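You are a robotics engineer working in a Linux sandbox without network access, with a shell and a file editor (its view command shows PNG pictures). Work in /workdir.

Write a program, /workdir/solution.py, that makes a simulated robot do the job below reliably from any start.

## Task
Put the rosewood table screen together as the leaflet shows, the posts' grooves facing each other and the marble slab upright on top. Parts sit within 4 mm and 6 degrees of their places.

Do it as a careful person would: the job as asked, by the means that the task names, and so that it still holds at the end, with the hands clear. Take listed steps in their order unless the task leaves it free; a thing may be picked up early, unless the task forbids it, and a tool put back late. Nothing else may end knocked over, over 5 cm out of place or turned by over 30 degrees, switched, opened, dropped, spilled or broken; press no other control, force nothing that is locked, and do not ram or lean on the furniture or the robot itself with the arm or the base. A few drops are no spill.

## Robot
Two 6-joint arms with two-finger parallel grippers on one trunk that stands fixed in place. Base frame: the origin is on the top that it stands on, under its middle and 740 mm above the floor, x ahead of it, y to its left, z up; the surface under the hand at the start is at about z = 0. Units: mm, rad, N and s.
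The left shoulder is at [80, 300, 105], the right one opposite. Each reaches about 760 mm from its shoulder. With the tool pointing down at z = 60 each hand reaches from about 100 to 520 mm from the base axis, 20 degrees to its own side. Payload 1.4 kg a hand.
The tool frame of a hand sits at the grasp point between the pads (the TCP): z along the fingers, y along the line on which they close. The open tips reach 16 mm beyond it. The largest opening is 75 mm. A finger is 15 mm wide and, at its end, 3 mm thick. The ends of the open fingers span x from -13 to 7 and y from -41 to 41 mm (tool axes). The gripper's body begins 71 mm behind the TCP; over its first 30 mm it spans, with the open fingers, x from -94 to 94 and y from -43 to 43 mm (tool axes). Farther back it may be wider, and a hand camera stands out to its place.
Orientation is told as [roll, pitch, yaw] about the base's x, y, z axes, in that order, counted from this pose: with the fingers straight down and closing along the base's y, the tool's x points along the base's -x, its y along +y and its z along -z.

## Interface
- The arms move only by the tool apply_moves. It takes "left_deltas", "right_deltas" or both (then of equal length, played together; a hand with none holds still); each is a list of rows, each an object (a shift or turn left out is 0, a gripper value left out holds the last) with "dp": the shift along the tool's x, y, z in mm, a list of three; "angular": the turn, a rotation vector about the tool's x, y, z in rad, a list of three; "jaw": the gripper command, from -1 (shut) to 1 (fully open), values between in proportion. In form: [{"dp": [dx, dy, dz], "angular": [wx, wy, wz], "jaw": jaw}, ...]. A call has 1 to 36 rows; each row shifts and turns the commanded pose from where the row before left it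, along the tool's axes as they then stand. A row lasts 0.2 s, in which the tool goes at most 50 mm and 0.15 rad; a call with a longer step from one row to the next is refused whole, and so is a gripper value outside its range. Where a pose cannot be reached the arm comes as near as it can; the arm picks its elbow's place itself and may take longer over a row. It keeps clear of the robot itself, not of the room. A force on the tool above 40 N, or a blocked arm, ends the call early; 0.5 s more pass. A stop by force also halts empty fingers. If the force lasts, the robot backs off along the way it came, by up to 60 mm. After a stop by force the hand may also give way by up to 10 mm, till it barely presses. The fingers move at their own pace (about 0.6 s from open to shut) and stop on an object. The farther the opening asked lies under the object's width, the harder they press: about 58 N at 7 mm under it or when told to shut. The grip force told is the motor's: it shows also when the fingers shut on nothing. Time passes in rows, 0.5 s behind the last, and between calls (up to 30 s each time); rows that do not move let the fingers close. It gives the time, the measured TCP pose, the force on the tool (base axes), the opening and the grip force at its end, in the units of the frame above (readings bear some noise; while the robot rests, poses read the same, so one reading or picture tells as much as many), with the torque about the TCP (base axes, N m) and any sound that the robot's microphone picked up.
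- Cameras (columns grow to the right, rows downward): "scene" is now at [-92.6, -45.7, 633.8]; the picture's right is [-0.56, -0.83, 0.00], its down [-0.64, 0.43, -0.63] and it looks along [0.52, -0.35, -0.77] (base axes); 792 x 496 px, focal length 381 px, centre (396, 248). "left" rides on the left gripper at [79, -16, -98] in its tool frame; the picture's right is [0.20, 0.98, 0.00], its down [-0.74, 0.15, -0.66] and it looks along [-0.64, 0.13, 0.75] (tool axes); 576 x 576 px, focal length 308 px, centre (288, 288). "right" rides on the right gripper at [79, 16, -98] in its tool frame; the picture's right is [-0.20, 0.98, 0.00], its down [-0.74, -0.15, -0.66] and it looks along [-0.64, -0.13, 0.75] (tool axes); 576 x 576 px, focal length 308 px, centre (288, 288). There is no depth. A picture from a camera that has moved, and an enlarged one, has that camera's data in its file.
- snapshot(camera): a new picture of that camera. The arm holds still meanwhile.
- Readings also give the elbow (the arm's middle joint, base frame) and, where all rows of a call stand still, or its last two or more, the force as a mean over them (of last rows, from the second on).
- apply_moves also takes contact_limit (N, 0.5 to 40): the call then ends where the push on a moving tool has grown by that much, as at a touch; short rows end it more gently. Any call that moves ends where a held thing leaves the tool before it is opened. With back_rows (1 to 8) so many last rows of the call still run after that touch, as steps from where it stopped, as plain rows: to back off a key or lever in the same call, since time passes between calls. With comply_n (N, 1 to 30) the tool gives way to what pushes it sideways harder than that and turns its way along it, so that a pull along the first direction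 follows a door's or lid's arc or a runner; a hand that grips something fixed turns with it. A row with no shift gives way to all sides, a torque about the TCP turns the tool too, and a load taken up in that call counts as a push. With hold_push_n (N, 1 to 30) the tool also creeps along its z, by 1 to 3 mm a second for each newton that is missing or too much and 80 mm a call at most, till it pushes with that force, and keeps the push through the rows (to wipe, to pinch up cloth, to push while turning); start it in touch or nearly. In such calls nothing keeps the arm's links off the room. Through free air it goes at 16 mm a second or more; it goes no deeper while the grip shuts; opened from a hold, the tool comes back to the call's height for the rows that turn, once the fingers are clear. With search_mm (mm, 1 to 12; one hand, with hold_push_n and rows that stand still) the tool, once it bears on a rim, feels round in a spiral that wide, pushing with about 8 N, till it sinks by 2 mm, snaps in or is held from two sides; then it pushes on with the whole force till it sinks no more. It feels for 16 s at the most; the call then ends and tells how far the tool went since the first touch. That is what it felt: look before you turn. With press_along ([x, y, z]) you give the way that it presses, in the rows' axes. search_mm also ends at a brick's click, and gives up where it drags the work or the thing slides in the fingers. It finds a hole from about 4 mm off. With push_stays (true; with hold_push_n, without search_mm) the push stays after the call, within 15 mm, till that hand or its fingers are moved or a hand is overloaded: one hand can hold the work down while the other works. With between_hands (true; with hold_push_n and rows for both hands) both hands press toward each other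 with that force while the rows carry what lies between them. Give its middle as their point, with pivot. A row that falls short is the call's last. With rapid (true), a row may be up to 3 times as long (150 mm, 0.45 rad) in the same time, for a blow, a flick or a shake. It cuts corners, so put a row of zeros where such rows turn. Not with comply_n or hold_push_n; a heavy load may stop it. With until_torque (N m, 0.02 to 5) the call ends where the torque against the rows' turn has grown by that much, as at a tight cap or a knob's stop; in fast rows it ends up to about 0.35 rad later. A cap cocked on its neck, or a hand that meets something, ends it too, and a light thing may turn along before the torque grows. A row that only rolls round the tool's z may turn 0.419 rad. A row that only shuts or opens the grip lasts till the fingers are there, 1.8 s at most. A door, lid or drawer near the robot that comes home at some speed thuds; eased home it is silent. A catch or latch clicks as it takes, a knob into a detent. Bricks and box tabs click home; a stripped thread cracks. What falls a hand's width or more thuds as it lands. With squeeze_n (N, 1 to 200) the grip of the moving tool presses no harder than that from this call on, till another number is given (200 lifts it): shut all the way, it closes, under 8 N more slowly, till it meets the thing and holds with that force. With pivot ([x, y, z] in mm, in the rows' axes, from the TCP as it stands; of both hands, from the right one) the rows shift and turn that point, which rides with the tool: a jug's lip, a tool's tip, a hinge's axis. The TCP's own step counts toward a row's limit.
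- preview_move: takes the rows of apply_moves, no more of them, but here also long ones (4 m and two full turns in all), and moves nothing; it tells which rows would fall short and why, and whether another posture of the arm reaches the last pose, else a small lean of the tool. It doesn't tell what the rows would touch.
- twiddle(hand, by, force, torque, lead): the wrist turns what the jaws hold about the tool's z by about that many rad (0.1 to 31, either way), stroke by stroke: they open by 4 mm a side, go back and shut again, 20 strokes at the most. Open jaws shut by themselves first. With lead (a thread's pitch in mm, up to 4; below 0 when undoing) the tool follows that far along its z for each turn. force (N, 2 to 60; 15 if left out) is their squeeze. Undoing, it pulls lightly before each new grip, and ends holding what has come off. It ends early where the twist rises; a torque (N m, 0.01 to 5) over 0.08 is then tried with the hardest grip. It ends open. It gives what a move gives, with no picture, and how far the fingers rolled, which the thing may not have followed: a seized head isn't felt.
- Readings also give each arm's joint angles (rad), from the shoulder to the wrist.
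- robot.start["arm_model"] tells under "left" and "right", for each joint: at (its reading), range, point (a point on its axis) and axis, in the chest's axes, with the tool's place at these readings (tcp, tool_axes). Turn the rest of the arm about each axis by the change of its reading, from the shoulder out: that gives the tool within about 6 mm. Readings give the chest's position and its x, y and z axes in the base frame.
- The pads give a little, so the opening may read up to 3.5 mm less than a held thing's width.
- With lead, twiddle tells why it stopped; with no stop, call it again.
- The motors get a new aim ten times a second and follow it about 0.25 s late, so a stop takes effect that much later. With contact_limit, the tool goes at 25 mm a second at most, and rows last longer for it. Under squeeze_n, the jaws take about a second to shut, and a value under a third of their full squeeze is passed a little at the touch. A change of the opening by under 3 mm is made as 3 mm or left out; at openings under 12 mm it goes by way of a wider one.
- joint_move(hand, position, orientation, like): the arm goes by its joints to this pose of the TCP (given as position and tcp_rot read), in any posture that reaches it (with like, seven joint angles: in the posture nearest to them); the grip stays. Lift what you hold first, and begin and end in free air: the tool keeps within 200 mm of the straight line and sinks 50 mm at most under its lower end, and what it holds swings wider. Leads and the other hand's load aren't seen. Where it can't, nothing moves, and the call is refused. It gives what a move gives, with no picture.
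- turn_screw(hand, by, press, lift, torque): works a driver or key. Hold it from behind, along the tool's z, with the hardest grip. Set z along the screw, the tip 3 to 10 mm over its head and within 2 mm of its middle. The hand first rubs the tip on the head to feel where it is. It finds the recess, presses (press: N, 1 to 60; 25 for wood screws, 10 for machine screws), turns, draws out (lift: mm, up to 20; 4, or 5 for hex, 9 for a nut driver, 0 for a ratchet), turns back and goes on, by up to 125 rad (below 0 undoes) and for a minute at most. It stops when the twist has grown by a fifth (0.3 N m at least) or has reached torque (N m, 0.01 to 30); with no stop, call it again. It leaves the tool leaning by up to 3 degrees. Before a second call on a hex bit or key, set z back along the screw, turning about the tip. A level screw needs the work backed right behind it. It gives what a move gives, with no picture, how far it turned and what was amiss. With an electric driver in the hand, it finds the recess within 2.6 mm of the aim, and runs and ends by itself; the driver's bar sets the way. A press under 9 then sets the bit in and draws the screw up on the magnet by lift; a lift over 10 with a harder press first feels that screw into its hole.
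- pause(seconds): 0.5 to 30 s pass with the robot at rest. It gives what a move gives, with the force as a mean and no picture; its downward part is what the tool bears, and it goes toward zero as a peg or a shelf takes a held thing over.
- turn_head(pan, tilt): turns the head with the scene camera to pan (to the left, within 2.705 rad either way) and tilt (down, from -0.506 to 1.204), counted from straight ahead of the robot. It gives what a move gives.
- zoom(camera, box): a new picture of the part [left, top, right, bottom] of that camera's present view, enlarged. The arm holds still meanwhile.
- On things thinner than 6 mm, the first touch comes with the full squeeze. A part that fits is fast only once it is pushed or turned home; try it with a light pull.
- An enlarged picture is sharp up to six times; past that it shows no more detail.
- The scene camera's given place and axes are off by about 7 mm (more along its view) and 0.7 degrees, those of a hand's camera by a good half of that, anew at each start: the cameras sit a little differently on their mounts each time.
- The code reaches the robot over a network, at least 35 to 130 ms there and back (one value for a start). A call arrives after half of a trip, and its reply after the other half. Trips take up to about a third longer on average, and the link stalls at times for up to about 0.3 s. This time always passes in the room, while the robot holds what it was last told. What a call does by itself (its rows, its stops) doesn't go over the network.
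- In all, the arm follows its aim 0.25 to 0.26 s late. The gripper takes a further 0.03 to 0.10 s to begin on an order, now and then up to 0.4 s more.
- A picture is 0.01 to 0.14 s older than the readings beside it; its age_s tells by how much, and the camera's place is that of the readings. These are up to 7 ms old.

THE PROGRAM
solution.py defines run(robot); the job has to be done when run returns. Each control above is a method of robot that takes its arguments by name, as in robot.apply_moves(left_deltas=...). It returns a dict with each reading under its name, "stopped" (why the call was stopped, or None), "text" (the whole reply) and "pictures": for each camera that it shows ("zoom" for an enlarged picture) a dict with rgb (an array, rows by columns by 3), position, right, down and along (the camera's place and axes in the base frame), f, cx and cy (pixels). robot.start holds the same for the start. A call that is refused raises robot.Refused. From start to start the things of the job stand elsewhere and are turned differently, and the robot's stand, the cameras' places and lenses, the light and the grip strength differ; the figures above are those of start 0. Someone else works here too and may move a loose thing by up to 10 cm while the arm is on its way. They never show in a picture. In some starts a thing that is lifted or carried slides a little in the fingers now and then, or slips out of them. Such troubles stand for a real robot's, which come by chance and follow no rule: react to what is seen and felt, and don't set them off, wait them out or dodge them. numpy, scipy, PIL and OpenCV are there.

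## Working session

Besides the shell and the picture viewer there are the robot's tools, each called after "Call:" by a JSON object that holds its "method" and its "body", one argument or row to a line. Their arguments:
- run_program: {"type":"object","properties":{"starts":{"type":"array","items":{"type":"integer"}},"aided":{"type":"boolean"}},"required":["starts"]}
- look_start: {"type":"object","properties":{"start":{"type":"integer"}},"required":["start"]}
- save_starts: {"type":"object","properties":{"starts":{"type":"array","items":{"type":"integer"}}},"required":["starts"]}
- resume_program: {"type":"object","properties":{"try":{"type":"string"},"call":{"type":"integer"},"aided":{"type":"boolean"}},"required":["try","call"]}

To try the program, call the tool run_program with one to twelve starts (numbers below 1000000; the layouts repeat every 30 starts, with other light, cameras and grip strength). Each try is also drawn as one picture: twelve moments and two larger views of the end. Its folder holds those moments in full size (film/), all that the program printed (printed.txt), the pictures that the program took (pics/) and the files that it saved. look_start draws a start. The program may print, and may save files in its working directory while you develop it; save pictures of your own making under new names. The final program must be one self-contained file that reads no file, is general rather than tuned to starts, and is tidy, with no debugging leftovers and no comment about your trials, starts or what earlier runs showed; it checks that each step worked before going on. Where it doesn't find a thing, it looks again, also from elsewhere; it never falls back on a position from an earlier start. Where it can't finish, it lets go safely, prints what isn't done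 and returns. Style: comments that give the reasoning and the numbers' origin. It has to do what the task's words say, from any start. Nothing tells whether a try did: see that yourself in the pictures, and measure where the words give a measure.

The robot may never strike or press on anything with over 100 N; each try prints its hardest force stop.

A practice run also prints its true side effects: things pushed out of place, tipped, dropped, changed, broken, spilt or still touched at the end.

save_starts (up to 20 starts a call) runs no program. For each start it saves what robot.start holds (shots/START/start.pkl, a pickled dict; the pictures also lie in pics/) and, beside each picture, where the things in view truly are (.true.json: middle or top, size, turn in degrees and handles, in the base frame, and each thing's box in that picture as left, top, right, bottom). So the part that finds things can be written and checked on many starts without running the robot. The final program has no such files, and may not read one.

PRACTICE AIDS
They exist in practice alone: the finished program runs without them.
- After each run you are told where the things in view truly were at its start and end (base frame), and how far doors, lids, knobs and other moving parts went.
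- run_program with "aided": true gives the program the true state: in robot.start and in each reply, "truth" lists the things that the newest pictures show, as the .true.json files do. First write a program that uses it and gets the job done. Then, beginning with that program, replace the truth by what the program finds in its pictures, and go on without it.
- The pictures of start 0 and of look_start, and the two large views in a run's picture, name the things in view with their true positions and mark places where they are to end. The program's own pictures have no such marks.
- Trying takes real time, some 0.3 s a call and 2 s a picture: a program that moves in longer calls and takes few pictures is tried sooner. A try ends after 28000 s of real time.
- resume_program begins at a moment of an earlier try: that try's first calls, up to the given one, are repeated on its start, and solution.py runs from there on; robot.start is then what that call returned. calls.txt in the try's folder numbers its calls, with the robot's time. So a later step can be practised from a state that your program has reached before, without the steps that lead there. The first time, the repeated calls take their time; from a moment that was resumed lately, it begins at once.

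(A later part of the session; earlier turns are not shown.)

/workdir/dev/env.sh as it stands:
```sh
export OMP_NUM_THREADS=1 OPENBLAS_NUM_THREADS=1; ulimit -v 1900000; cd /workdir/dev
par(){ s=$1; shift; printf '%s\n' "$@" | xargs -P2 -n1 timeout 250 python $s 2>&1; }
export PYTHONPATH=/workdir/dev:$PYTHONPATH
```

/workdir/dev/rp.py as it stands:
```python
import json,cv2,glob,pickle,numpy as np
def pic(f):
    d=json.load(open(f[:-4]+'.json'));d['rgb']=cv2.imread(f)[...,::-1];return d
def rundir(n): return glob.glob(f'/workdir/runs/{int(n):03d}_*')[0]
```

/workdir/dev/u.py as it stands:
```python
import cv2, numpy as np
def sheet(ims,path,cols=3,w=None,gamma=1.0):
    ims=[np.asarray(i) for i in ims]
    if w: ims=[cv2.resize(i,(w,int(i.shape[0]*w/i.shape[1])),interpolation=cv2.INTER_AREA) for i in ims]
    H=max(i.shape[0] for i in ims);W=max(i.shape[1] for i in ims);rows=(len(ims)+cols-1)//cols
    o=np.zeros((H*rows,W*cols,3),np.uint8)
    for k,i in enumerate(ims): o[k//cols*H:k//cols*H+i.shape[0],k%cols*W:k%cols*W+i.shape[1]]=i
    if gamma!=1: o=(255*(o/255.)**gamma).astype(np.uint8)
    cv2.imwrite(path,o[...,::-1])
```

```bash
cd /workdir; cat src/h_arm.py src/a_geometry.py; cat dev/dbg.py
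```

```text
# ---------------------------------------------------------------------------------------------
# Moving an arm
# ---------------------------------------------------------------------------------------------

MOST_ROWS = 36
CREEP = 3.0            # mm a row; at this even pace the joints' friction stays the same
RUN_UP = 12.0          # mm of such motion after which the friction has settled
# N mm per rad, from pressing on the table.  The wrist is little more than a hinge.
STIFFNESS = np.array([80e3, 80e3, 80e3, 8e3, 8e3, 8e3])
# rad by which friction holds each joint short of its aim, and more for each N m that it bears;
# from moving the joints to and fro.
FRICTION = np.array([4, 3, 4, 5, 5, 5]) / 1000
FRICTION_PER_TORQUE = np.array([0, 1.2, 0.3, 0, 0, 0]) / 1000


class Arm:
    """Goals are true poses of the tool.  The aim sent to the motors differs from the goal by the
    believed error of the readings, and by a lead that makes up for friction and sag."""

    def __init__(self, robot, belief, side):
        self.robot, self.belief, self.side, self.nominal = robot, belief, side, NOMINAL[side]
        self.mirror = np.array([-1, 1, 1, 1, -1, -1]) if side == 'left' else np.ones(6)
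        self.squeezing = False
        self.restart(robot.start)
        # At the start the fingertips are within some millimetres of where they are read.
        belief.observe(None, side, self.aim, np.diag([1, 1, 1, 0, 0, 0]) / 4.0 ** 2)

    def reading(self, reply):
        rotation = Rotation.from_euler('xyz', reply[f'{self.side}_tcp_rot']).as_matrix()
        return make_pose(rotation, reply[f'{self.side}_position']) @ FINGERS_DOWN

    def restart(self, reply):
        """At the start and after a stop the robot aims at where the arm is."""
        self.aim = self.reading(reply)
        self.note(reply)
        self.goal, self.heading, self.lead = self.joints(), np.zeros(6), np.zeros(6)

    def note(self, reply):
        """Take in a reply.  Joint and tool readings bear separate noise, so both are used."""
        told = np.array(reply[f'{self.side}_joint angles'])
        told = self.mirror * np.r_[told[[0, 1, 3, 4]], np.pi / 2 - told[5], -told[6]]
        solved = self.nominal.joints(self.reading(reply))
        self.note_joints(told if np.isnan(solved).any() else (told + solved) / 2,
                         reply[f'{self.side}_gripper_width'])

    def note_joints(self, joints, opening):
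        self.belief.read_arm(self.side, joints, self.nominal.joints(self.aim), opening)

    def pose(self):
        return self.belief.pose(self.side)

    def joints(self):
        return self.belief.joints[self.side]

    def opening(self):
        return self.belief.opening[self.side]

    def check(self, reply):
        if reply['stopped']:
            self.restart(reply)
            raise Trouble(f"the {self.side} arm was {reply['stopped']}")
        self.note(reply)

    def play(self, rows):
        self.check(self.robot.apply_moves(**{f'{self.side}_deltas': rows}))

    def anchor(self):
        """Rows only add to the robot's own aim, which is not told; a joint move sets it outright."""
        q = self.goal * self.mirror
        with contextlib.suppress(self.robot.Refused):
            self.check(self.robot.joint_move(
                hand=self.side, position=self.aim[:3, 3].tolist(),
                orientation=Rotation.from_matrix((self.aim @ FINGERS_DOWN)[:3, :3]).as_euler('xyz').tolist(),
                like=[q[0], q[1], 0.0, q[2], q[3], np.pi / 2 - q[4], -q[5]]))

    def set_opening(self, opening):
        self.squeezing = opening == 0
        self.play([{'jaw': 2 * opening / WIDEST - 1}])

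    def bracing(self, q, newtons, point):
        """The lead with which this point of the tool pushes straight up, without moving."""
        links = self.nominal.links(q)
        point = links[-1][:3] @ [*point, 1]
        return newtons / STIFFNESS * [np.cross(link[:3, axis], point - link[:3, 3])[2]
                                      for link, axis in zip(links, JOINT_AXES)]

    def follow(self, way, push=0.0, point=(0, 0, 0)):
        """Lead the joints through these readings, one to a row, and push a point of the tool down."""
        aims = [self.aim]
        for q in way:
            # Friction changes sides as soon as a joint turns back.
            self.heading, self.goal = np.clip(self.heading + (q - self.goal) / 0.002, -1, 1), q
            friction = FRICTION + FRICTION_PER_TORQUE * np.abs(self.belief.torques(self.side, q))
            q = (q + self.lead + friction * self.heading
                 + self.bracing(q, *self.belief.load[self.side]) - self.bracing(q, push, point))
            aim = self.nominal.tool(np.clip(q, JOINT_LOW + 0.005, JOINT_HIGH - 0.005))
            aims.extend(straight(aims[-1], aim, 45.0, 0.145))
        motions = [untwist(inverse(a) @ b).tolist() for a, b in zip(aims, aims[1:])]
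        for first in range(0, len(motions), MOST_ROWS):
            self.aim = aims[:first + MOST_ROWS + 1][-1]
            self.play([{'dp': motion[:3], 'angular': motion[3:]} for motion in motions[first:first + MOST_ROWS]])

    def joints_for(self, goal):
        """What the joints will read when the tool is truly at the goal."""
        q = self.joints()
        for _ in range(2):
            q = self.belief.linkage(self.side, q).joints(goal)
            if slack(q) < -0.02:
                raise Trouble(f'a pose is out of reach of the {self.side} arm')
        return q

    def line(self, goals, step=CREEP, push=0.0, point=(0, 0, 0)):
        """Go straight to one goal or through several, at this many mm a row, pushing a point down."""
        corners = [self.goal, *map(self.joints_for, np.reshape(goals, (-1, 4, 4)))]
        way = []
        for a, b in zip(corners, corners[1:]):
            poses = straight(self.nominal.tool(a), self.nominal.tool(b), step, step / 100)
            way += [*self.nominal.joints(poses[:-1]), b]
        self.follow([q for q in way if np.isfinite(q).all()], push, point)

    def swing(self, corners):
        """Go through these joint readings, all joints evenly; only for free air."""
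        self.lead = np.zeros(6)
        for corner in corners:
            self.follow(self.nominal.between(self.goal, corner, 30))
        self.anchor()

    def rear(self):
        """Raise the hand by some 40 mm with the shoulder alone, which is always within reach."""
        self.follow(self.nominal.between(self.goal, self.goal - [0, 0.12, 0, 0, 0, 0], 8))

    def travel(self, space, q, skin, margins):
        """Go round the obstacles to these joint angles, keeping the widest margin that allows it."""
        for margin in margins:
            corners = space.route(self.joints(), q, skin, margin)
            if corners:
                self.swing(corners)
                return True
        return False

    def miss(self, goal, point=(0, 0, 0)):
        """From where this point of the tool is, to where it should be."""
        return (goal - self.pose())[:3] @ [*point, 1]

    def learn(self, goal, share=1.0):
        """Add a share of what the joints fall short of the goal to the lead."""
        self.lead = np.clip(self.lead + share * (self.joints_for(goal) - self.joints()), -0.06, 0.06)

    def settle(self, goal, back, tolerance, point=(0, 0, 0)):
        """Come to the goal from the direction `back`, until the point is true across that direction.

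        Friction is known only roughly.  Arriving just as the arm will go on makes what is left of
        it repeat, so that the lead can take it out.  Every move also scatters by up to 1 mm, so
        later rounds count for less.
        """
        for share in (1.0, 0.7, 0.5, 0.5):
            self.line([shift(*RUN_UP * unit(back)) @ goal, goal])
            miss = self.miss(goal, point)
            close = np.linalg.norm(np.cross(miss, unit(back))) < tolerance and np.linalg.norm(miss) < 2 * tolerance
            self.learn(goal, 0.5 if close else share)
            if close:
                return


"""Put the rosewood table screen together.

The leaflet's order is: stand, two posts, four brackets, panel, cross rail, marble slab.  Every
joint has about 0.5 mm of play and a chamfer of about 1.5 mm, while the arms' readings are off by
up to 20 mm.  So the program
  - fits edge models of the parts to pictures, and feeds the fits to one Kalman filter that holds
    the poses of the parts together with the errors of the arms and cameras;
  - plans each step (arm, grasp, way) against a relief of the table, and shifts or turns the stand
    where the wrists could not reach a seat otherwise;
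  - lets each part down by position alone: the arms are so soft that an aim a few millimetres
    below a touch presses with a few newtons;
  - looks at each result, and plans the next step from what it sees.

Units are mm, rad and N.  A pose is a 4 x 4 matrix; a twist is three shifts and a rotation vector.
"""
import contextlib
import functools
import itertools
from collections import namedtuple

import cv2
import numpy as np
from scipy.sparse.csgraph import dijkstra
from scipy.spatial import ConvexHull
from scipy.spatial.transform import Rotation

DEG = np.pi / 180
X, Y, Z = 0, 1, 2
UP = np.array([0.0, 0, 1])


class Trouble(Exception):
    """A step has gone wrong; what to do next has to be planned afresh."""


# ---------------------------------------------------------------------------------------------
# Rigid motions
# ---------------------------------------------------------------------------------------------

def shift(x=0.0, y=0.0, z=0.0):
    """Pose of a pure shift; arrays give an array of poses."""
    place = np.stack(np.broadcast_arrays(x, y, z), -1)
    pose = np.tile(np.eye(4), place.shape[:-1] + (1, 1))
    pose[..., :3, 3] = place
    return pose


def turn(axis, angle):
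    """Pose of a pure turn about a coordinate axis; an array gives an array of poses."""
    pose = np.tile(np.eye(4), np.shape(angle) + (1, 1))
    i, j = (axis + 1) % 3, (axis + 2) % 3
    pose[..., i, i] = pose[..., j, j] = np.cos(angle)
    pose[..., j, i] = np.sin(angle)
    pose[..., i, j] = -np.sin(angle)
    return pose


def make_pose(rotation, place=(0, 0, 0)):
    pose = np.eye(4)
    pose[:3, :3], pose[:3, 3] = rotation, place
    return pose


def twist(motion):
    return make_pose(cv2.Rodrigues(np.array(motion[3:], float))[0], motion[:3])


def untwist(pose):
    return np.r_[pose[:3, 3], Rotation.from_matrix(pose[:3, :3]).as_rotvec()]


def inverse(pose):
    return make_pose(pose[:3, :3].T, -pose[:3, :3].T @ pose[:3, 3])


def apply(pose, points):
    """The points moved by a pose, or by each of an array of poses."""
    return points @ np.swapaxes(pose[..., :3, :3], -1, -2) + pose[..., None, :3, 3]


def adjoint(pose):
    """Matrix that carries a twist from the pose's own frame to its parent's."""
    rotation = pose[:3, :3]
    return np.block([[rotation, np.cross(pose[:3, 3], rotation.T).T], [np.zeros((3, 3)), rotation]])


def gap(a, b):
    """Distance and angle between two poses."""
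    motion = untwist(inverse(a) @ b)
    return np.linalg.norm(motion[:3]), np.linalg.norm(motion[3:])


def straight(a, b, step, angle=0.1):
    """Poses on the straight way from a to b, without a, at most a step and an angle apart."""
    motion = untwist(inverse(a) @ b)
    count = int(max(np.linalg.norm(motion[:3]) / step, np.linalg.norm(motion[3:]) / angle)) + 1
    return np.array([a @ twist(motion * k / count) for k in range(1, count + 1)])


def unit(vectors):
    return vectors / (np.linalg.norm(vectors, axis=-1, keepdims=True) + 1e-12)


# ---------------------------------------------------------------------------------------------
# Shapes: unions of convex solids, each given by its corners
# ---------------------------------------------------------------------------------------------

def box(xs, ys, zs):
    return np.array(list(itertools.product(xs, ys, zs)), float)


def prism(outline, axis, ends):
    return np.array([np.insert(np.array(p, float), axis, end) for end in ends for p in outline])


def rod(centre, radius, axis, ends):
    """Eight-sided stand-in for a cylinder."""
    angles = (np.arange(8) + 0.5) * np.pi / 4
    return prism(centre + radius * np.c_[np.cos(angles), np.sin(angles)], axis, ends)


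def chamfered(half_x, half_y, zs, below=(0, 0), above=(0, 0)):
    """Upright bar whose ends are chamfered by (width, height)."""
    levels = {(zs[0], below[0]), (zs[0] + below[1], 0), (zs[1] - above[1], 0), (zs[1], above[0])}
    return np.vstack([box((cut - half_x, half_x - cut), (cut - half_y, half_y - cut), [z])
                      for z, cut in sorted(levels)])


def both(solids, axis):
    """The solids and their mirror images."""
    return solids + [solid * (1 - 2 * np.eye(3)[axis]) for solid in solids]


def faces_of(solids):
    """Outward face planes, an array of solids by faces by 4, filled up with repeats."""
    found = []
    for solid in solids:
        planes = ConvexHull(solid).equations
        same = np.abs(planes[:, None] - planes).max(2) < 1e-5
        found.append(planes[~np.tril(same, -1).any(1)])
    most = max(map(len, found))
    return np.array([planes[np.arange(most) % len(planes)] for planes in found])


class Body:
    """Solids with their faces, and a skin of points about a step apart for clearance checks."""

    def __init__(self, solids, step):
        self.solids, self.faces = solids, faces_of(solids)
        self.corners = np.vstack(solids)
        self.centre = (self.corners.min(0) + self.corners.max(0)) / 2
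        self.radius = np.linalg.norm(self.corners - self.centre, axis=1).max()
        points = []
        for solid in solids:
            for a, b, c in solid[ConvexHull(solid).simplices]:
                n = int(2 * max(np.linalg.norm(side) for side in (a - b, b - c, c - a)) / step) + 1
                i, j = np.tril_indices(n + 1)
                points.append(a + np.outer(i, b - a) / n + np.outer(j, c - b) / n)
        points = np.vstack(points)
        thinned = points[np.unique(points // step, axis=0, return_index=True)[1]]
        self.skin = np.vstack([self.corners, thinned])

    def holds(self, points, grow=0.0):
        return ((self.faces[..., :3] @ points.T + self.faces[..., 3:]).max(1) < grow).any(0)

    def hides(self, eye, points, grow=0.0, beyond=1.0):
        """Whether it meets the lines of sight to the points, lengthened `beyond` times."""
        hidden = np.zeros(len(points), bool)
        near = np.linalg.norm(np.cross(unit(points - eye), self.centre - eye), axis=1)
        near = near < self.radius + 2 * grow
        if near.any():
            rate = self.faces[..., :3] @ (points[near] - eye).T
            rate[np.abs(rate) < 1e-9] = 1e-9
            cross = (grow - self.faces[..., :3] @ eye - self.faces[..., 3])[..., None] / rate
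            enters = np.where(rate < 0, cross, 0).max(1)
            leaves = np.where(rate > 0, cross, beyond).min(1)
            hidden[near] = (np.maximum(enters, 0) < np.minimum(leaves, beyond)).any(0)
        return hidden


class Shape(Body):
    """A thing's body, with sample points along the edges that a camera can see.

    `holes` add the rims of mortises.  Edges of the solids numbered in `rounded` show only where
    they are the outline.
    """

    def __init__(self, solids, colour, holes=(), rounded=(), step=2.0):
        super().__init__(solids, 3 * step)
        self.colour = colour
        samples = []
        for number, solid in enumerate([*solids, *holes]):
            planes = faces_of([solid])[0]
            on = np.abs(solid @ planes[:, :3].T + planes[:, 3]) < 1e-5
            for i, j in itertools.combinations(range(len(solid)), 2):
                length = np.linalg.norm(solid[j] - solid[i])
                if (on[i] & on[j]).sum() >= 2 and length > 2.4:
                    way = (solid[j] - solid[i]) / length
                    count = max(1, round((length - 1.5) / step))
                    for along in 0.75 + (np.arange(count) + 0.5) / count * (length - 1.5):
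                        samples.append([*(solid[i] + along * way), *way, count, number in rounded])
        samples = np.array(samples)
        # Where solids join flush there is no edge: half of a small circle round it is material.
        points, ways = samples[:, :3], samples[:, 3:6]
        across = unit(np.cross(ways, [0.31, 0.57, 0.76]))
        circle = np.vstack([points + 0.1 * (np.cos(a) * across + np.sin(a) * np.cross(ways, across))
                            for a in np.arange(36) * 10 * DEG])
        material = self.holds(circle) & ~Body(holes, 10).holds(circle) if holes else self.holds(circle)
        filled = material.reshape(36, -1).mean(0)
        samples = samples[(np.abs(filled - 0.5) > 0.06) & (filled > 0.05) & (filled < 0.9)]
        self.points, self.ways = samples[:, :3], samples[:, 3:6]
        self.siblings, self.rounded = samples[:, 6], samples[:, 7] > 0

    def seen_from(self, eye):
        """Which samples show from the eye, and for those on the outline the side (1, -1) of the air."""
        sight = unit(self.points - eye)
        across = np.cross(sight, self.ways)
        shown = (np.linalg.norm(across, axis=1) > 0.3) & ~self.hides(eye, self.points - 0.5 * sight)
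        air = np.zeros(len(shown))
        points, across = self.points[shown], 0.3 * unit(across[shown])
        air[shown] = 1.0 * self.hides(eye, points - across, beyond=3) - self.hides(eye, points + across, beyond=3)
        # A face seen at under 8 degrees mirrors what is behind it, and its far edge is lost.
        shown[shown] = ~self.hides(eye, points - air[shown, None] * across / 0.3 - 7 * sight[shown])
        return shown & ((air != 0) | ~self.rounded), air



# ======================= development appendix =======================
import pickle as _pk, time as _tm, traceback as _tb, base64 as _b64, zlib as _zl, sys as _sys
np.set_printoptions(precision=1, suppress=True, linewidth=220)
_LOG = open('log.txt', 'w'); _S = dict(calls=0, n=0, t0=_tm.time(), truth=None, t=0, pics=0)
OPT = dict(overlay=True, maxsteps=99)
def L(*a): print(f"[{_S['calls']}]", *a, file=_LOG, flush=True)
_print = print
def P(*a): _print(*a, flush=True); L('##', *a)
def print(*a, **k): _print(*a, **k) if k else P(f"c{_S['calls']}", *a)
def tw(T): return untwist(T) * [1, 1, 1, 1 / DEG, 1 / DEG, 1 / DEG]
class _Robot:
    def __init__(s, r): s.r = r; s.start = r.start; s.Refused = r.Refused
    def __getattr__(s, n):
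        f = getattr(s.r, n)
        def g(**k):
            _S['calls'] += 1; r = f(**k); _S['t'] = r.get('t', _S['t'])
            if n in ('zoom', 'snapshot'): _S['pics'] += 1
            if r.get('truth'): _S['truth'] = r['truth']
            if r.get('stopped'): L('## STOP', n, r['stopped'])
            _S['last'] = r if 'right_ft_force' in r else _S.get('last')
            for key in r:
                if 'sound' in key and r[key]: P('SOUND', r[key])
            return r
        return g
def _overlay(view, members, pose, others, text, size=400):
    edges, _ = visible_edges(view, members, pose, others)
    px = view.project(apply(pose, edges.points)); im = (255 * (view.rgb / 255) ** 0.7).astype(np.uint8)
    if len(px): lo = px.min(0) - 25; hi = px.max(0) + 25; c = (lo + hi) / 2; h = max(hi - lo) / 2
    else: c = view.size / 2; h = max(view.size) / 2
    s = size / (2 * h); M = np.array([[s, 0, size / 2 - s * c[0]], [0, s, size / 2 - s * c[1]]])
    im = cv2.warpAffine(im, M, (size, size), flags=cv2.INTER_CUBIC)
    for p, w in zip(px, edges.weights):
        q = M @ [*p, 1]; cv2.circle(im, (int(round(q[0])), int(round(q[1]))), 0, (0, 255, 0) if w == 1 else (0, 255, 255), 1)
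    cv2.putText(im, text, (3, 12), 0, 0.42, (255, 255, 0), 1)
    return im
_OV = []
def _wrap(cls, name):
    def deco(f):
        o = getattr(cls, name); setattr(cls, name, lambda s, *a, **k: f(o, s, *a, **k))
    return deco
@_wrap(Eyes, 'fit')
def _(o, s, view, name, *a, **k):
    f = o(s, view, name, *a, **k); _S.setdefault('fits', []).append((name, f, s.belief.relative(view.camera, name)[0], s.model(view, name))); return f
def _report(view, res, taken=None):
    fits = _S.pop('fits', []); good = [x for x in fits if x[1]]
    if not good: return
    name, f, exp, (mem, oth) = max(good, key=lambda x: x[1].support if res == 'id' or str(res).startswith('risen') else 2 * (x[1] is taken) + (x is fits[0]))
    txt = f"{len(_OV)} c{_S['calls']} {view.camera[0]} {name} {res}{'-MOVED' if taken else ''} " + '/'.join(f'{x[1].support:.2f}' for x in good) + f' sh{f.shown:.2f}'
    L('  fit', txt, 'f', round(view.focal), tw(inverse(exp) @ f.pose))
    _OV.append(cv2.imencode('.jpg', _overlay(view, mem, f.pose, oth, txt)[..., ::-1], [1, 90])[1])
@_wrap(Eyes, 'recognise')
def _(o, s, view, name, *a, **k):
    _S.pop('fits', None); _S['taken'] = None; r = o(s, view, name, *a, **k); _report(view, r, _S['taken']); return r
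_outdoes = outdoes
def outdoes(view, a, b):
    r = _outdoes(view, a, b)
    if r: _S['taken'] = a
    return r
_slide_of = slide_of
def slide_of(*a):
    r = _slide_of(*a)
    if r: L('## slab slid', r)
    return r
@_wrap(Job, 'progress')
def _(o, s):
    r = o(s)
    if s.belief.parent.get('slab') == 'stand' and _S.get('prog') != _S['calls']:
        _S['prog'] = _S['calls']; L('## offsets', *[f"{n}{(s.belief.local[n] @ [*shape_of(n).centre, 1] - SEATS[k] @ [*shape_of(n).centre, 1])[:3]}" for k, n in r[0].items() if kind_of(n) in ('post', 'slab')])
    return r
@_wrap(Eyes, 'credit')
def _(o, s, view, name, fit):
    r = o(s, view, name, fit); L(f'    credit {name} support {fit.support:.2f} match {(r - fit.support) / 0.4 + 0.7:.2f} size {fit.edges.weights.sum():.0f}'); return r
@_wrap(Eyes, 'view')
def _(o, s, *a, **k):
    _S['view'] = o(s, *a, **k); return _S['view']
@_wrap(Eyes, 'identify')
def _(o, s, *a, **k):
    _S.pop('fits', None); r = o(s, *a, **k); _report(_S['view'], 'id'); return r
_OBS = []
@_wrap(Belief, 'observe')
def _(o, s, observer, name, measured, information):
    if observer: _OBS.append(dict(call=_S['calls'], observer=observer, name=name, measured=measured, information=information, parent=s.parent[name], local=s.local[name], cam=s.local[observer],
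                     head=s.local.get('head'), joints=dict(s.joints), lag=dict(s.lag), load=dict(s.load)))
    return o(s, observer, name, measured, information)
@_wrap(Arm, 'learn')
def _(o, s, goal, *a):
    L('    learn miss', s.miss(goal), 'lead', s.lead * 1000); return o(s, goal, *a)
@_wrap(Job, 'rub')
def _(o, s, arm, hand, point, hop, radius):
    m = arm.miss(hand, point); r = o(s, arm, hand, point, hop, radius); L('## rub', np.abs(radius).max().round(1), m, '->', arm.miss(hand, point)); _S['seq'][-1] += '*'; return r
@_wrap(Arm, 'line')
def _(o, s, goals, *a, **k):
    r = o(s, goals, *a, **k); g = np.reshape(goals, (-1, 4, 4))[-1]
    L('   line to', g[:3, 3], 'miss', s.miss(g), 'F', np.array(_S['last'][s.side + '_ft_force']), 'w', round(s.opening(), 1)); return r
@_wrap(Arm, 'settle')
def _(o, s, goal, back, tol, point=(0, 0, 0)):
    r = o(s, goal, back, tol, point); L('   settled', s.miss(goal, point), 'rot', tw(inverse(s.pose()) @ goal)[3:], 'F', np.array(_S['last'][s.side + '_ft_force'])); return r
@_wrap(Arm, 'swing')
def _(o, s, q):
    r = o(s, q); q = q[-1]; L('   swing', s.side, q.round(2).tolist(), 'err mrad', (q - s.joints()) * 1000); return r
@_wrap(Arm, 'set_opening')
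def _(o, s, w):
    r = o(s, w); L('   jaw', w, '->', s.opening()); return r
def _desc(m):
    h = m.goal @ m.grasp.pose
    return f"{m.name}:{m.side[0]} -> {m.seat or (m.goal[:2, 3].round().tolist(), round(np.degrees(np.arctan2(m.goal[1, 0], m.goal[0, 0]))))} tilt {np.degrees(np.arccos(min(1,-h[2, 2]))):.0f} drop {m.drop}"
@_wrap(Planner, 'next_move')
def _(o, s, *a, **k):
    t = _tm.time(); m = o(s, *a, **k)
    L(f"## c{_S['calls']} {_tm.time() - _S['t0']:.0f}s plan({_tm.time() - t:.0f}s)", m and _desc(m)); m and L('ways', m.ways); _S.setdefault('seq', []).append(m and m.name[0] + m.name[-1] + m.side[0] + ('' if m.seat else '>')); return m
@_wrap(Job, 'take_stock')
def _(o, s):
    if s.troubles > OPT.get('maxtroubles', 4): raise SystemError('max troubles')
    L('## take stock'); return o(s)
@_wrap(Job, 'way_down')
def _(o, s, name, spot):
    r = o(s, name, spot)
    if spot.parent == 'stand' and kind_of(name) in BARS: L('   tops', *[(s.belief.local[p] @ [4, 0, 125, 1])[:2] for p in s.posts()])
    return r
@_wrap(Eyes, 'has_risen')
def _(o, s, cam, name):
    _S.pop('fits', None); r = o(s, cam, name); _report(_S['view'], f'risen{r}'); return r
@_wrap(Job, 'step')
def _(o, s):
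    _S['n'] += 1
    if _S['n'] > OPT['maxsteps'] or s.troubles > OPT.get('maxtroubles', 4): raise SystemError('max steps')
    _save(s, f"state_{_S['calls']}.pkl")
    for n, T in s.belief.scene().items(): L('  at', n, (T @ [*shape_of(n).centre, 1])[:3], 'rel', tw(s.belief.local[n]))
    return o(s)
class _Pk(_pk.Pickler):
    def persistent_id(s, o):
        if isinstance(o, _Robot): return 'robot'
        if isinstance(o, np.ndarray) and o.ndim == 3 and o.size > 300000: return 'img'
        if isinstance(o, type) and o.__name__ in globals() and globals()[o.__name__] is o and o.__module__ == Job.__module__: return 'cls' + o.__name__
def _dump(o):
    if isinstance(o, _Robot): return ('@robot',)
    if isinstance(o, Belief) and _S.get('inb'): return ('@belief',)
    if type(o).__name__ in ('Job', 'Belief', 'Arm', 'Eyes', 'View', 'Room'):
        return ('@obj', type(o).__name__, {k: [] if k == 'failed' else _dump(v) for k, v in vars(o).items() if k not in ('rgb', 'channels', 'robot', 'belief', 'arms', 'nominal')})
    if isinstance(o, dict): return {k: _dump(v) if k != 'failed' else [] for k, v in o.items()}
    return o
def _load(o):
    if isinstance(o, tuple) and o and isinstance(o[0], str) and o[0] == '@obj':
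        x = object.__new__(globals()[o[1]]); x.__dict__.update({k: _load(v) for k, v in o[2].items()}); return x
    if isinstance(o, dict): return {k: _load(v) for k, v in o.items()}
    return o
def _save(job, path):
    try: _pk.dump(dict(job=_dump(job), belief=_dump(job.belief), arms=_dump(job.arms), calls=_S['calls']), open(path, 'wb'))
    except Exception as e: P('save failed', repr(e))
def _restore(d, robot, job=None):
    d = _load(d); j = d['job']
    if job is not None: job.__dict__.update(vars(j)); j = job
    j.belief = d['belief']; j.arms = d['arms']; _S['calls'] = d['calls']
    for x in (j.eyes, *j.arms.values()): x.robot = robot; x.belief = j.belief
    j.eyes.arms = j.arms; j.robot = robot; j.room.belief = j.belief
    for k, a in j.arms.items():
        a.nominal = NOMINAL[k]
        if not hasattr(a, 'goal'): a.goal = a.nominal.joints(a.aim); a.heading = np.zeros(6); a.lead = np.zeros(6)
        if np.isscalar(j.belief.load[k]): j.belief.load[k] = NO_LOAD
    return j
STATE = None
_run = run
def run(robot):
    R = _Robot(robot)
    globals().update({k: v for k, v in OPT.items() if k.isupper()})
    if STATE:
        d = _pk.loads(_zl.decompress(_b64.b64decode(STATE)))
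        Job.__init__ = lambda s, r: _restore(d, r, s) and None
        Job.wake = lambda s: None
        if not OPT.get('stock'):
            _w, _t = Job.withdraw, Job.take_stock
            def _once(s): Job.withdraw, Job.take_stock = _w, _t
            Job.withdraw = lambda s: None; Job.take_stock = _once
    try: _run(R)
    except Exception as e: P('EXC', repr(e)); L(_tb.format_exc()); isinstance(e, (Trouble, SystemError)) or print(''.join(_tb.format_tb(e.__traceback__)[-2:])[-400:])
    _pk.dump(_OV, open('ov.pkl', 'wb')); _pk.dump(_OBS, open('obs.pkl', 'wb'))
    P(*_S.get('seq', [])); P(f"end calls {_S['calls']} pics {_S['pics']} real {_tm.time() - _S['t0']:.0f}s sim {_S['t']:.0f}s")
```

```bash
cd /workdir; cat src/c_body.py; cat dev/build.py dev/st.py dev/lg dev/t5.py
```

```text
# ---------------------------------------------------------------------------------------------
# The robot's body.  Link lengths and joint ranges are those of robot.start["arm_model"]; the
# angles here are counted as yaw, shoulder, elbow, wrist pitch, wrist side and roll.
# ---------------------------------------------------------------------------------------------

SIDES = ('right', 'left')
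WIDEST = 75.0
JOINT_LOW = np.array([-2.58, -1.536, 0.035, -1.536, -1.536, -2.059])
JOINT_HIGH = np.array([2.58, 2.059, 3.054, 1.536, 1.536, 2.059])
JOINT_AXES = (Z, Y, Y, Y, X, Z)
SHOULDER, UPPER_ARM, FOREARM, WRIST_DROP = (20.0, 105.0), 264.0, (245.0, 60.0), 74.0
WRIST_TO_TCP = np.array([44.0, 0, 166.25])
PARKED = np.array([0, -0.35, 1.4, 1.4, 0, 0])    # drawn in, with the hand 300 mm up
FINGERS_DOWN = turn(Y, np.pi)    # the tool's orientation at roll, pitch and yaw 0


class Linkage:
    """An arm's kinematics, given where its base stands and what its joint readings are off by.

    Joint readings `q` and poses may also be arrays of them.
    """

    def __init__(self, side, base, offsets=0.0):
        self.side, self.base, self.offsets = side, base, offsets

    def links(self, q):
        """Poses of turret, upper arm, forearm, the three wrist links and the tool."""
        q = q + self.offsets
        turret = self.base @ turn(Z, q[..., 0])
        upper = turret @ shift(SHOULDER[0], 0, SHOULDER[1]) @ turn(Y, q[..., 1])
        fore = upper @ shift(z=UPPER_ARM) @ turn(Y, q[..., 2] - np.pi / 2)
        pitch = fore @ shift(FOREARM[0], 0, FOREARM[1]) @ turn(Y, q[..., 3] - np.pi / 2)
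        sway = pitch @ shift(z=-WRIST_DROP) @ turn(X, q[..., 4])
        roll = sway @ turn(Z, q[..., 5])
        return turret, upper, fore, pitch, sway, roll, roll @ FINGERS_DOWN @ shift(*WRIST_TO_TCP)

    def tool(self, q):
        return self.links(q)[-1]

    def joints(self, pose):
        """Joint readings for a pose of the tool; NaN where it is too near or too far."""
        pose = inverse(self.base) @ pose
        rotation = pose[..., :3, :3]
        x, y, z = np.moveaxis(pose[..., :3, 3] - rotation @ WRIST_TO_TCP, -1, 0)
        yaw = np.arctan2(y, x)
        cos, sin = np.cos(yaw)[..., None], np.sin(yaw)[..., None]
        outward = cos * rotation[..., 0, :] + sin * rotation[..., 1, :]
        sideways = cos * rotation[..., 1, :] - sin * rotation[..., 0, :]
        sway = np.arcsin(np.clip(sideways[..., 2], -1, 1))
        pitch = np.arctan2(-outward[..., 2], -rotation[..., 2, 2])
        roll = np.arctan2(-sideways[..., 0], sideways[..., 1])
        out = np.hypot(x, y) - SHOULDER[0] + WRIST_DROP * np.sin(pitch)
        up = z - SHOULDER[1] + WRIST_DROP * np.cos(pitch)
        fore, span = np.hypot(*FOREARM), np.hypot(out, up)
        # Nearly stretched, or with the wrist close to the turret's axis, the arm is hard to steer.
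        span = np.where((span < 0.985 * (UPPER_ARM + fore)) & (np.hypot(x, y) > 110), span, np.nan)
        at_shoulder = np.clip((UPPER_ARM ** 2 + span ** 2 - fore ** 2) / (2 * UPPER_ARM * span), -1, 1)
        at_elbow = np.clip((UPPER_ARM ** 2 + fore ** 2 - span ** 2) / (2 * UPPER_ARM * fore), -1, 1)
        shoulder = np.arctan2(out, up) - np.arccos(at_shoulder)
        elbow = np.pi - np.arccos(at_elbow) + np.arctan2(FOREARM[1], FOREARM[0])
        return np.stack([yaw, shoulder, elbow, pitch + np.pi - shoulder - elbow, sway, roll], -1) - self.offsets

    def between(self, start, goal, step, angle=0.12):
        """Joints from start (left out) to goal, so close that the tool keeps to step and angle."""
        tools = self.tool(np.linspace(start, goal, 11))
        gaps = np.array([gap(a, b) for a, b in zip(tools, tools[1:])])
        return np.linspace(start, goal, int(10 * (gaps / [step, angle]).max()) + 2)[1:]

    def bodies(self, q, opening):
        """The moving bodies with their poses in the base frame."""
        links = self.links(q)
        return ([(body, links[-1] @ pose) for body, pose in hand_bodies(self.side, opening)]
                + [(body, links[link]) for link, body in LINKS.items()])


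NOMINAL = {'right': Linkage('right', shift(60, -300)), 'left': Linkage('left', shift(60, 300))}


def slack(q):
    """Angle to the nearest end of a joint's range; negative where the pose is out of reach."""
    return np.nan_to_num(np.minimum(q - JOINT_LOW, JOINT_HIGH - q).min(-1), nan=-1.0)


def leaning(azimuth, tilt, roll=0):
    """Tool whose fingers point down and, by the tilt, toward the azimuth (all in degrees).

    With roll 0 the camera is on the side opposite the azimuth: the low side, if tilt > 0.
    """
    return turn(Z, azimuth * DEG) @ turn(Y, -tilt * DEG) @ FINGERS_DOWN @ turn(Z, roll * DEG)


def finger_body(sign):
    """A finger in the tool frame, shut; from sections (z, x of the sloping back edge, thickness)."""
    pieces = (((17, -13, 3), (-10, -40, 9), (-28, -58, 16)),
              ((-28, -58, 16), (-44, -80, 32), (-50, -95, 33), (-60, -95, 33)))
    return Body([np.vstack([box((back, 6), (0, sign * thick), [z]) for z, back, thick in sections])
                 for sections in pieces], 5)


def camera_body(y):
    stalk = np.vstack([box([-20], (-4, 4), (-121, -111)), box([84], (y - 5, y + 5), (-109, -99))])
    return Body([stalk, rod((85, -105), 14.5, Y, (y - 12, y + 12))], 6)


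# Outlines of the hand and the links, measured in pictures and rounded outward.
FINGERS = {sign: finger_body(sign) for sign in (1, -1)}
PALM = Body([box((-95, 6), (-43, 43), (-75, -55)), box((-95, -70), (-14, 14), (-100, -75)),
             rod((-44, 0), 32, Z, (-190, -75))], 8)
CAMERAS = {'right': camera_body(17.5), 'left': camera_body(-17.5)}
TURRET = Body([rod((0, 0), 50, Z, (0, 140)), box((-32, 42), (-102, 102), (0, 8))], 30)
TRUNK = Body([rod((-5, 0), 58, Z, (0, 40)), rod((-15, 0), 45, Z, (0, 300))], 30)
LINKS = {1: Body([rod((0, 0), 38, Z, (-30, 230)), rod((0, UPPER_ARM), 44, Y, (-48, 48))], 25),
         2: Body([np.vstack([box((-25, 40), (-45, 45), (0, 80)), box([110], (-40, 40), (30, 90))]),
                  rod((0, FOREARM[1]), 34, X, (110, 280))], 25),
         3: Body([box((-38, 38), (-40, 40), (-74, 36)), rod((0, -WRIST_DROP), 37, X, (-40, 88))], 20)}


def hand_bodies(side, opening):
    """The bodies of a hand with their poses in the tool frame."""
    return ([(finger, shift(y=sign * opening / 2)) for sign, finger in FINGERS.items()]
            + [(PALM, np.eye(4)), (CAMERAS[side], np.eye(4))])


@functools.lru_cache(None)
def hand_skin(side, opening):
    return np.vstack([apply(pose, body.skin) for body, pose in hand_bodies(side, opening)])


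import glob,sys,base64,zlib
src=''.join(open(f).read() for f in sorted(glob.glob('/workdir/src/[a-z]_*.py'))).rstrip()+'\n'
open('/workdir/dev/core.py','w').write(src)
if len(sys.argv)>1:
    extra=''
    for f in sys.argv[1:]:
        if f.endswith('.py'): extra+='\n'+open('/workdir/dev/'+f).read()
        elif f.endswith('.pkl'): extra+='\nSTATE=%r\n'%base64.b64encode(zlib.compress(open(f,'rb').read())).decode()
        elif '=' in f: extra+='\nOPT.update(%s)\n'%f
    open('/workdir/solution.py','w').write(src+extra)
"""load a saved state offline: from st import *; job=load('026_start45',377)"""
import sys,pickle,io,contextlib,os,time
_cwd=os.getcwd(); os.makedirs('/tmp/stw',exist_ok=True); os.chdir('/tmp/stw')
exec(open('/workdir/dev/core.py').read()+open('/workdir/dev/dbg.py').read())
os.chdir(_cwd)
print=_print
def load(run,call):
    j=_restore(pickle.load(open(f'/workdir/runs/{run}/state_{call}.pkl','rb')),None)
    j.__dict__.setdefault('truings',0)
    return j
def planner(j):
    standing,filled=j.progress()
    return Planner(j.room,j.belief.scene(),standing,filled,j.failed)
#!/bin/bash
# lg RUN_START FROM TO [extra grep -v]
f=$(ls -d /workdir/runs/0*$1/log.txt | head -1)
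grep -v -E "swing|\]   at |ways|learn miss${4:+|$4}" $f | awk -F'[][]' -v a=$2 -v b=$3 '$2+0>=a && $2+0<=b' | cut -c1-160 | sed -E 's/ +/ /g; s/\[ /[/g'
import time,sys
from core import *
import k0,pickle;from lay import *
def world(s,seed=0):
    r=pickle.load(open(f'/workdir/shots/{s}/start.pkl','rb'));P=poses(s)
    if 'post2' not in P: P['post2']=shift(280,-430,0)@turn(Z,1.5)@RESTS['post'][0]
    if 'leaflet1' not in P:
        c=P['stand'][:2,3];P['leaflet1']=shift({19:385,7:500,16:480,12:450,22:440}.get(s,470),c[1])@turn(Z,-np.pi/2)
    q={h:NOMINAL[h].joints(k0.read(r,h)) for h in SIDES};parked={h:np.r_[q[h][0],PARKED[1:]] for h in SIDES}
    reach=np.vstack([apply(T,b.corners) for h in SIDES for qq in (q[h],parked[h]) for b,T in NOMINAL[h].bodies(qq,75)])
    room=Room(Belief(),parked,reach);room.widen(P)
    return P,room
def desc(m):
    g=m.grasp.pose;h=m.goal@g;return f"{m.name}:{m.side[0]}"+(f">({m.goal[0,3]:.0f},{m.goal[1,3]:.0f},{np.degrees(np.arctan2(m.goal[1,0],m.goal[0,0])):.0f})" if not m.seat else '')+f"t{np.degrees(np.arccos(min(1,-h[2,2]))):.0f}"+(f"d{m.drop}" if m.drop else '')
def play(s,stop=99):
    P,room=world(s);standing={};filled=set();out=[];t=time.time();n=0
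    for it in range(22):
        if len(filled)==9: break
        pl=Planner(room,P,standing,filled,[])
        if it==stop: return pl
        m=pl.next_move(n<4)
        if m is None: out.append(f'STUCK{it}');break
        out.append(desc(m))
        if m.name=='stand': P=pl.moved('stand',m.goal).scene;n+=1
        else:
            P={**P,m.name:m.goal}
            if m.seat:
                standing[m.seat]=m.name;L=inverse(P['stand'])@m.goal
                if min(gap(L,SEATS[m.seat]@y)[1] for y in SYMMETRIES[kind_of(m.name)])<.1: filled.add(m.seat)
    import resource;print(s,'%.0fs %dMB'%(time.time()-t,resource.getrusage(0).ru_maxrss/1e3),len(out),' '.join(out).replace('bracket','b').replace('post','p').replace('stand','S'),flush=True)
    return pl
if __name__=='__main__':
  for s in map(int,sys.argv[1:]): play(s)
```

```bash
cd /workdir/dev; . ./env.sh; cp -r ../src src_bak7; cat ed.py; cat off.py; cat c9.py | head -40; grep -h "credit" ../runs/026_start4[07]/log.txt | head -60
```

```text
def path(f): return f if '/' in f else '/workdir/src/' + f + ('' if f.endswith('.py') else '.py')
def sub(f, *pairs):
    p = path(f); s = open(p).read()
    for a, b in zip(pairs[::2], pairs[1::2]):
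        if s.count(a) != 1: print('!!! NOT APPLIED', f, s.count(a), a[:90]); continue
        s = s.replace(a, b)
    open(p, 'w').write(s)
def between(f, start, end, new):
    p = path(f); s = open(p).read(); a = s.index(start); b = s.index(end, a) if end else len(s)
    open(p, 'w').write(s[:a] + new + s[b:])
import os,pickle,glob,json,sys
os.chdir('/tmp')
exec(open('/workdir/dev/core.py').read()+open('/workdir/dev/dbg.py').read())
os.chdir('/workdir/dev')
from rp import pic
pr=_print; overlay=_overlay
from u import sheet
def state(run,c):
    d=glob.glob(f'/workdir/runs/0*{run}')[0]
    return d,_restore(pickle.load(open(f'{d}/state_{c}.pkl','rb')),None)
def show(idx=None,cols=4): sheet([cv2.imdecode(o,1)[...,::-1] for o in (_OV if idx is None else [_OV[i] for i in idx])],'/tmp/a.png',cols=cols)
def picture(d,call):
    calls=[int(l.split()[0]) for l in open(d+'/calls.txt') if l.split()[0].isdigit() and l.split()[-1] in ('zoom','snapshot')]
    files=[f for f in sorted(glob.glob(d+'/pics/*.png'),key=lambda f:int(os.path.basename(f).split('_')[0])) if not os.path.basename(f).startswith('000')]
    assert len(calls)==len(files),(len(calls),len(files))
    return pic(files[calls.index(call)])
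from off import *
import sys,time
for d in sorted(glob.glob('/workdir/runs/02[1-9]*')+glob.glob('/workdir/runs/018*')):
  try: O=pickle.load(open(d+'/obs.pkl','rb'))
  except Exception: continue
  O=[o for o in O if o['name']=='slab' and o['parent'] in SIDES and o['observer']!='scene camera']
  for o in O[:4]:
    side=o['parent']
    try: v=View('r',picture(d,o['call']))
    except Exception as e: continue
    oth=[(b,inverse(o['cam'])@p,1.0) for b,p in hand_bodies(side,13.6)[:3]];t=time.time()
    pr(d[-10:],side[0],o['call'],[float(slide_of(v,[(SHAPES['slab'],np.eye(4))],o['measured']@shift(z=s),[])) for s in (0,3,6,10)],round(time.time()-t,1))
[15]     credit holder support 0.11 match 0.59 size 1132
[15]     credit holder support 0.55 match 0.97 size 1194
[18]     credit leaflet1 support 0.72 match 0.26 size 228
[19]     credit leaflet2 support 0.10 match -0.01 size 163
[20]     credit leaflet2 support 0.01 match -0.04 size 115
[21]     credit stand support 0.70 match 0.96 size 647
[21]     credit stand support 0.70 match 0.96 size 647
[22]     credit rail support 0.37 match 0.47 size 180
[22]     credit post1 support 0.51 match 0.84 size 316
[22]     credit post1 support 0.60 match 0.96 size 331
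[23]     credit rail support 0.49 match 0.47 size 111
[23]     credit post2 support 0.71 match 0.85 size 172
[23]     credit post2 support 0.68 match 0.93 size 202
[24]     credit rail support 0.73 match 0.08 size 244
[13]     credit holder support 0.08 match 0.51 size 1158
[13]     credit holder support 0.12 match 0.36 size 1287
[14]     credit holder support 0.56 match 0.97 size 1057
[14]     credit holder support 0.22 match 0.44 size 820
[15]     credit leaflet1 support 0.72 match 0.10 size 181
[18]     credit leaflet2 support 0.35 match 0.25 size 176
[21]     credit leaflet2 support 0.10 match -0.01 size 148
[22]     credit leaflet2 support 0.04 match -0.00 size 188
[23]     credit stand support 0.69 match 0.96 size 598
[23]     credit stand support 0.69 match 0.96 size 598
[24]     credit rail support 0.82 match 0.92 size 130
[24]     credit post1 support 0.19 match 0.78 size 227
[24]     credit post1 support 0.18 match 0.79 size 233
[25]     credit post1 support 0.64 match 0.85 size 316
[25]     credit post1 support 0.65 match 0.96 size 321
[26]     credit post2 support 0.69 match 0.84 size 322
[26]     credit post2 support 0.68 match 0.96 size 321
[75]     credit leaflet2 support 0.66 match 0.15 size 160
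[76]     credit leaflet2 support 0.12 match 0.12 size 85
[77]     credit leaflet2 support 0.15 match 0.06 size 193
[78]     credit leaflet2 support 0.05 match 0.01 size 232
[89]     credit rail support 0.42 match 0.02 size 164
[93]     credit rail support 0.31 match 0.52 size 34
[94]     credit rail support 0.03 match 0.24 size 167
[95]     credit rail support 0.42 match 0.38 size 159
[107]     credit rail support 0.45 match 0.97 size 188
[225]     credit leaflet2 support 0.51 match 0.14 size 160
[226]     credit leaflet2 support 0.13 match 0.11 size 80
[227]     credit leaflet2 support 0.34 match -0.01 size 198
[230]     credit leaflet2 support 0.29 match 0.10 size 192
[231]     credit post1 support 0.54 match 0.82 size 310
[231]     credit post1 support 0.66 match 0.96 size 321
[434]     credit leaflet2 support 0.58 match 0.16 size 159
[436]     credit leaflet2 support 0.32 match -0.02 size 202
[437]     credit leaflet2 support 0.04 match 0.02 size 232
[438]     credit bracket2 support 0.20 match 0.62 size 112
[439]     credit bracket2 support 0.16 match 0.40 size 96
[440]     credit bracket2 support 0.16 match 0.13 size 64
[441]     credit bracket2 support 0.23 match 0.64 size 118
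[442]     credit bracket2 support 0.14 match 0.41 size 96
[443]     credit bracket2 support 0.46 match 0.45 size 106
[446]     credit bracket2 support 0.16 match 1.00 size 68
[447]     credit bracket2 support 0.67 match 1.00 size 90
```

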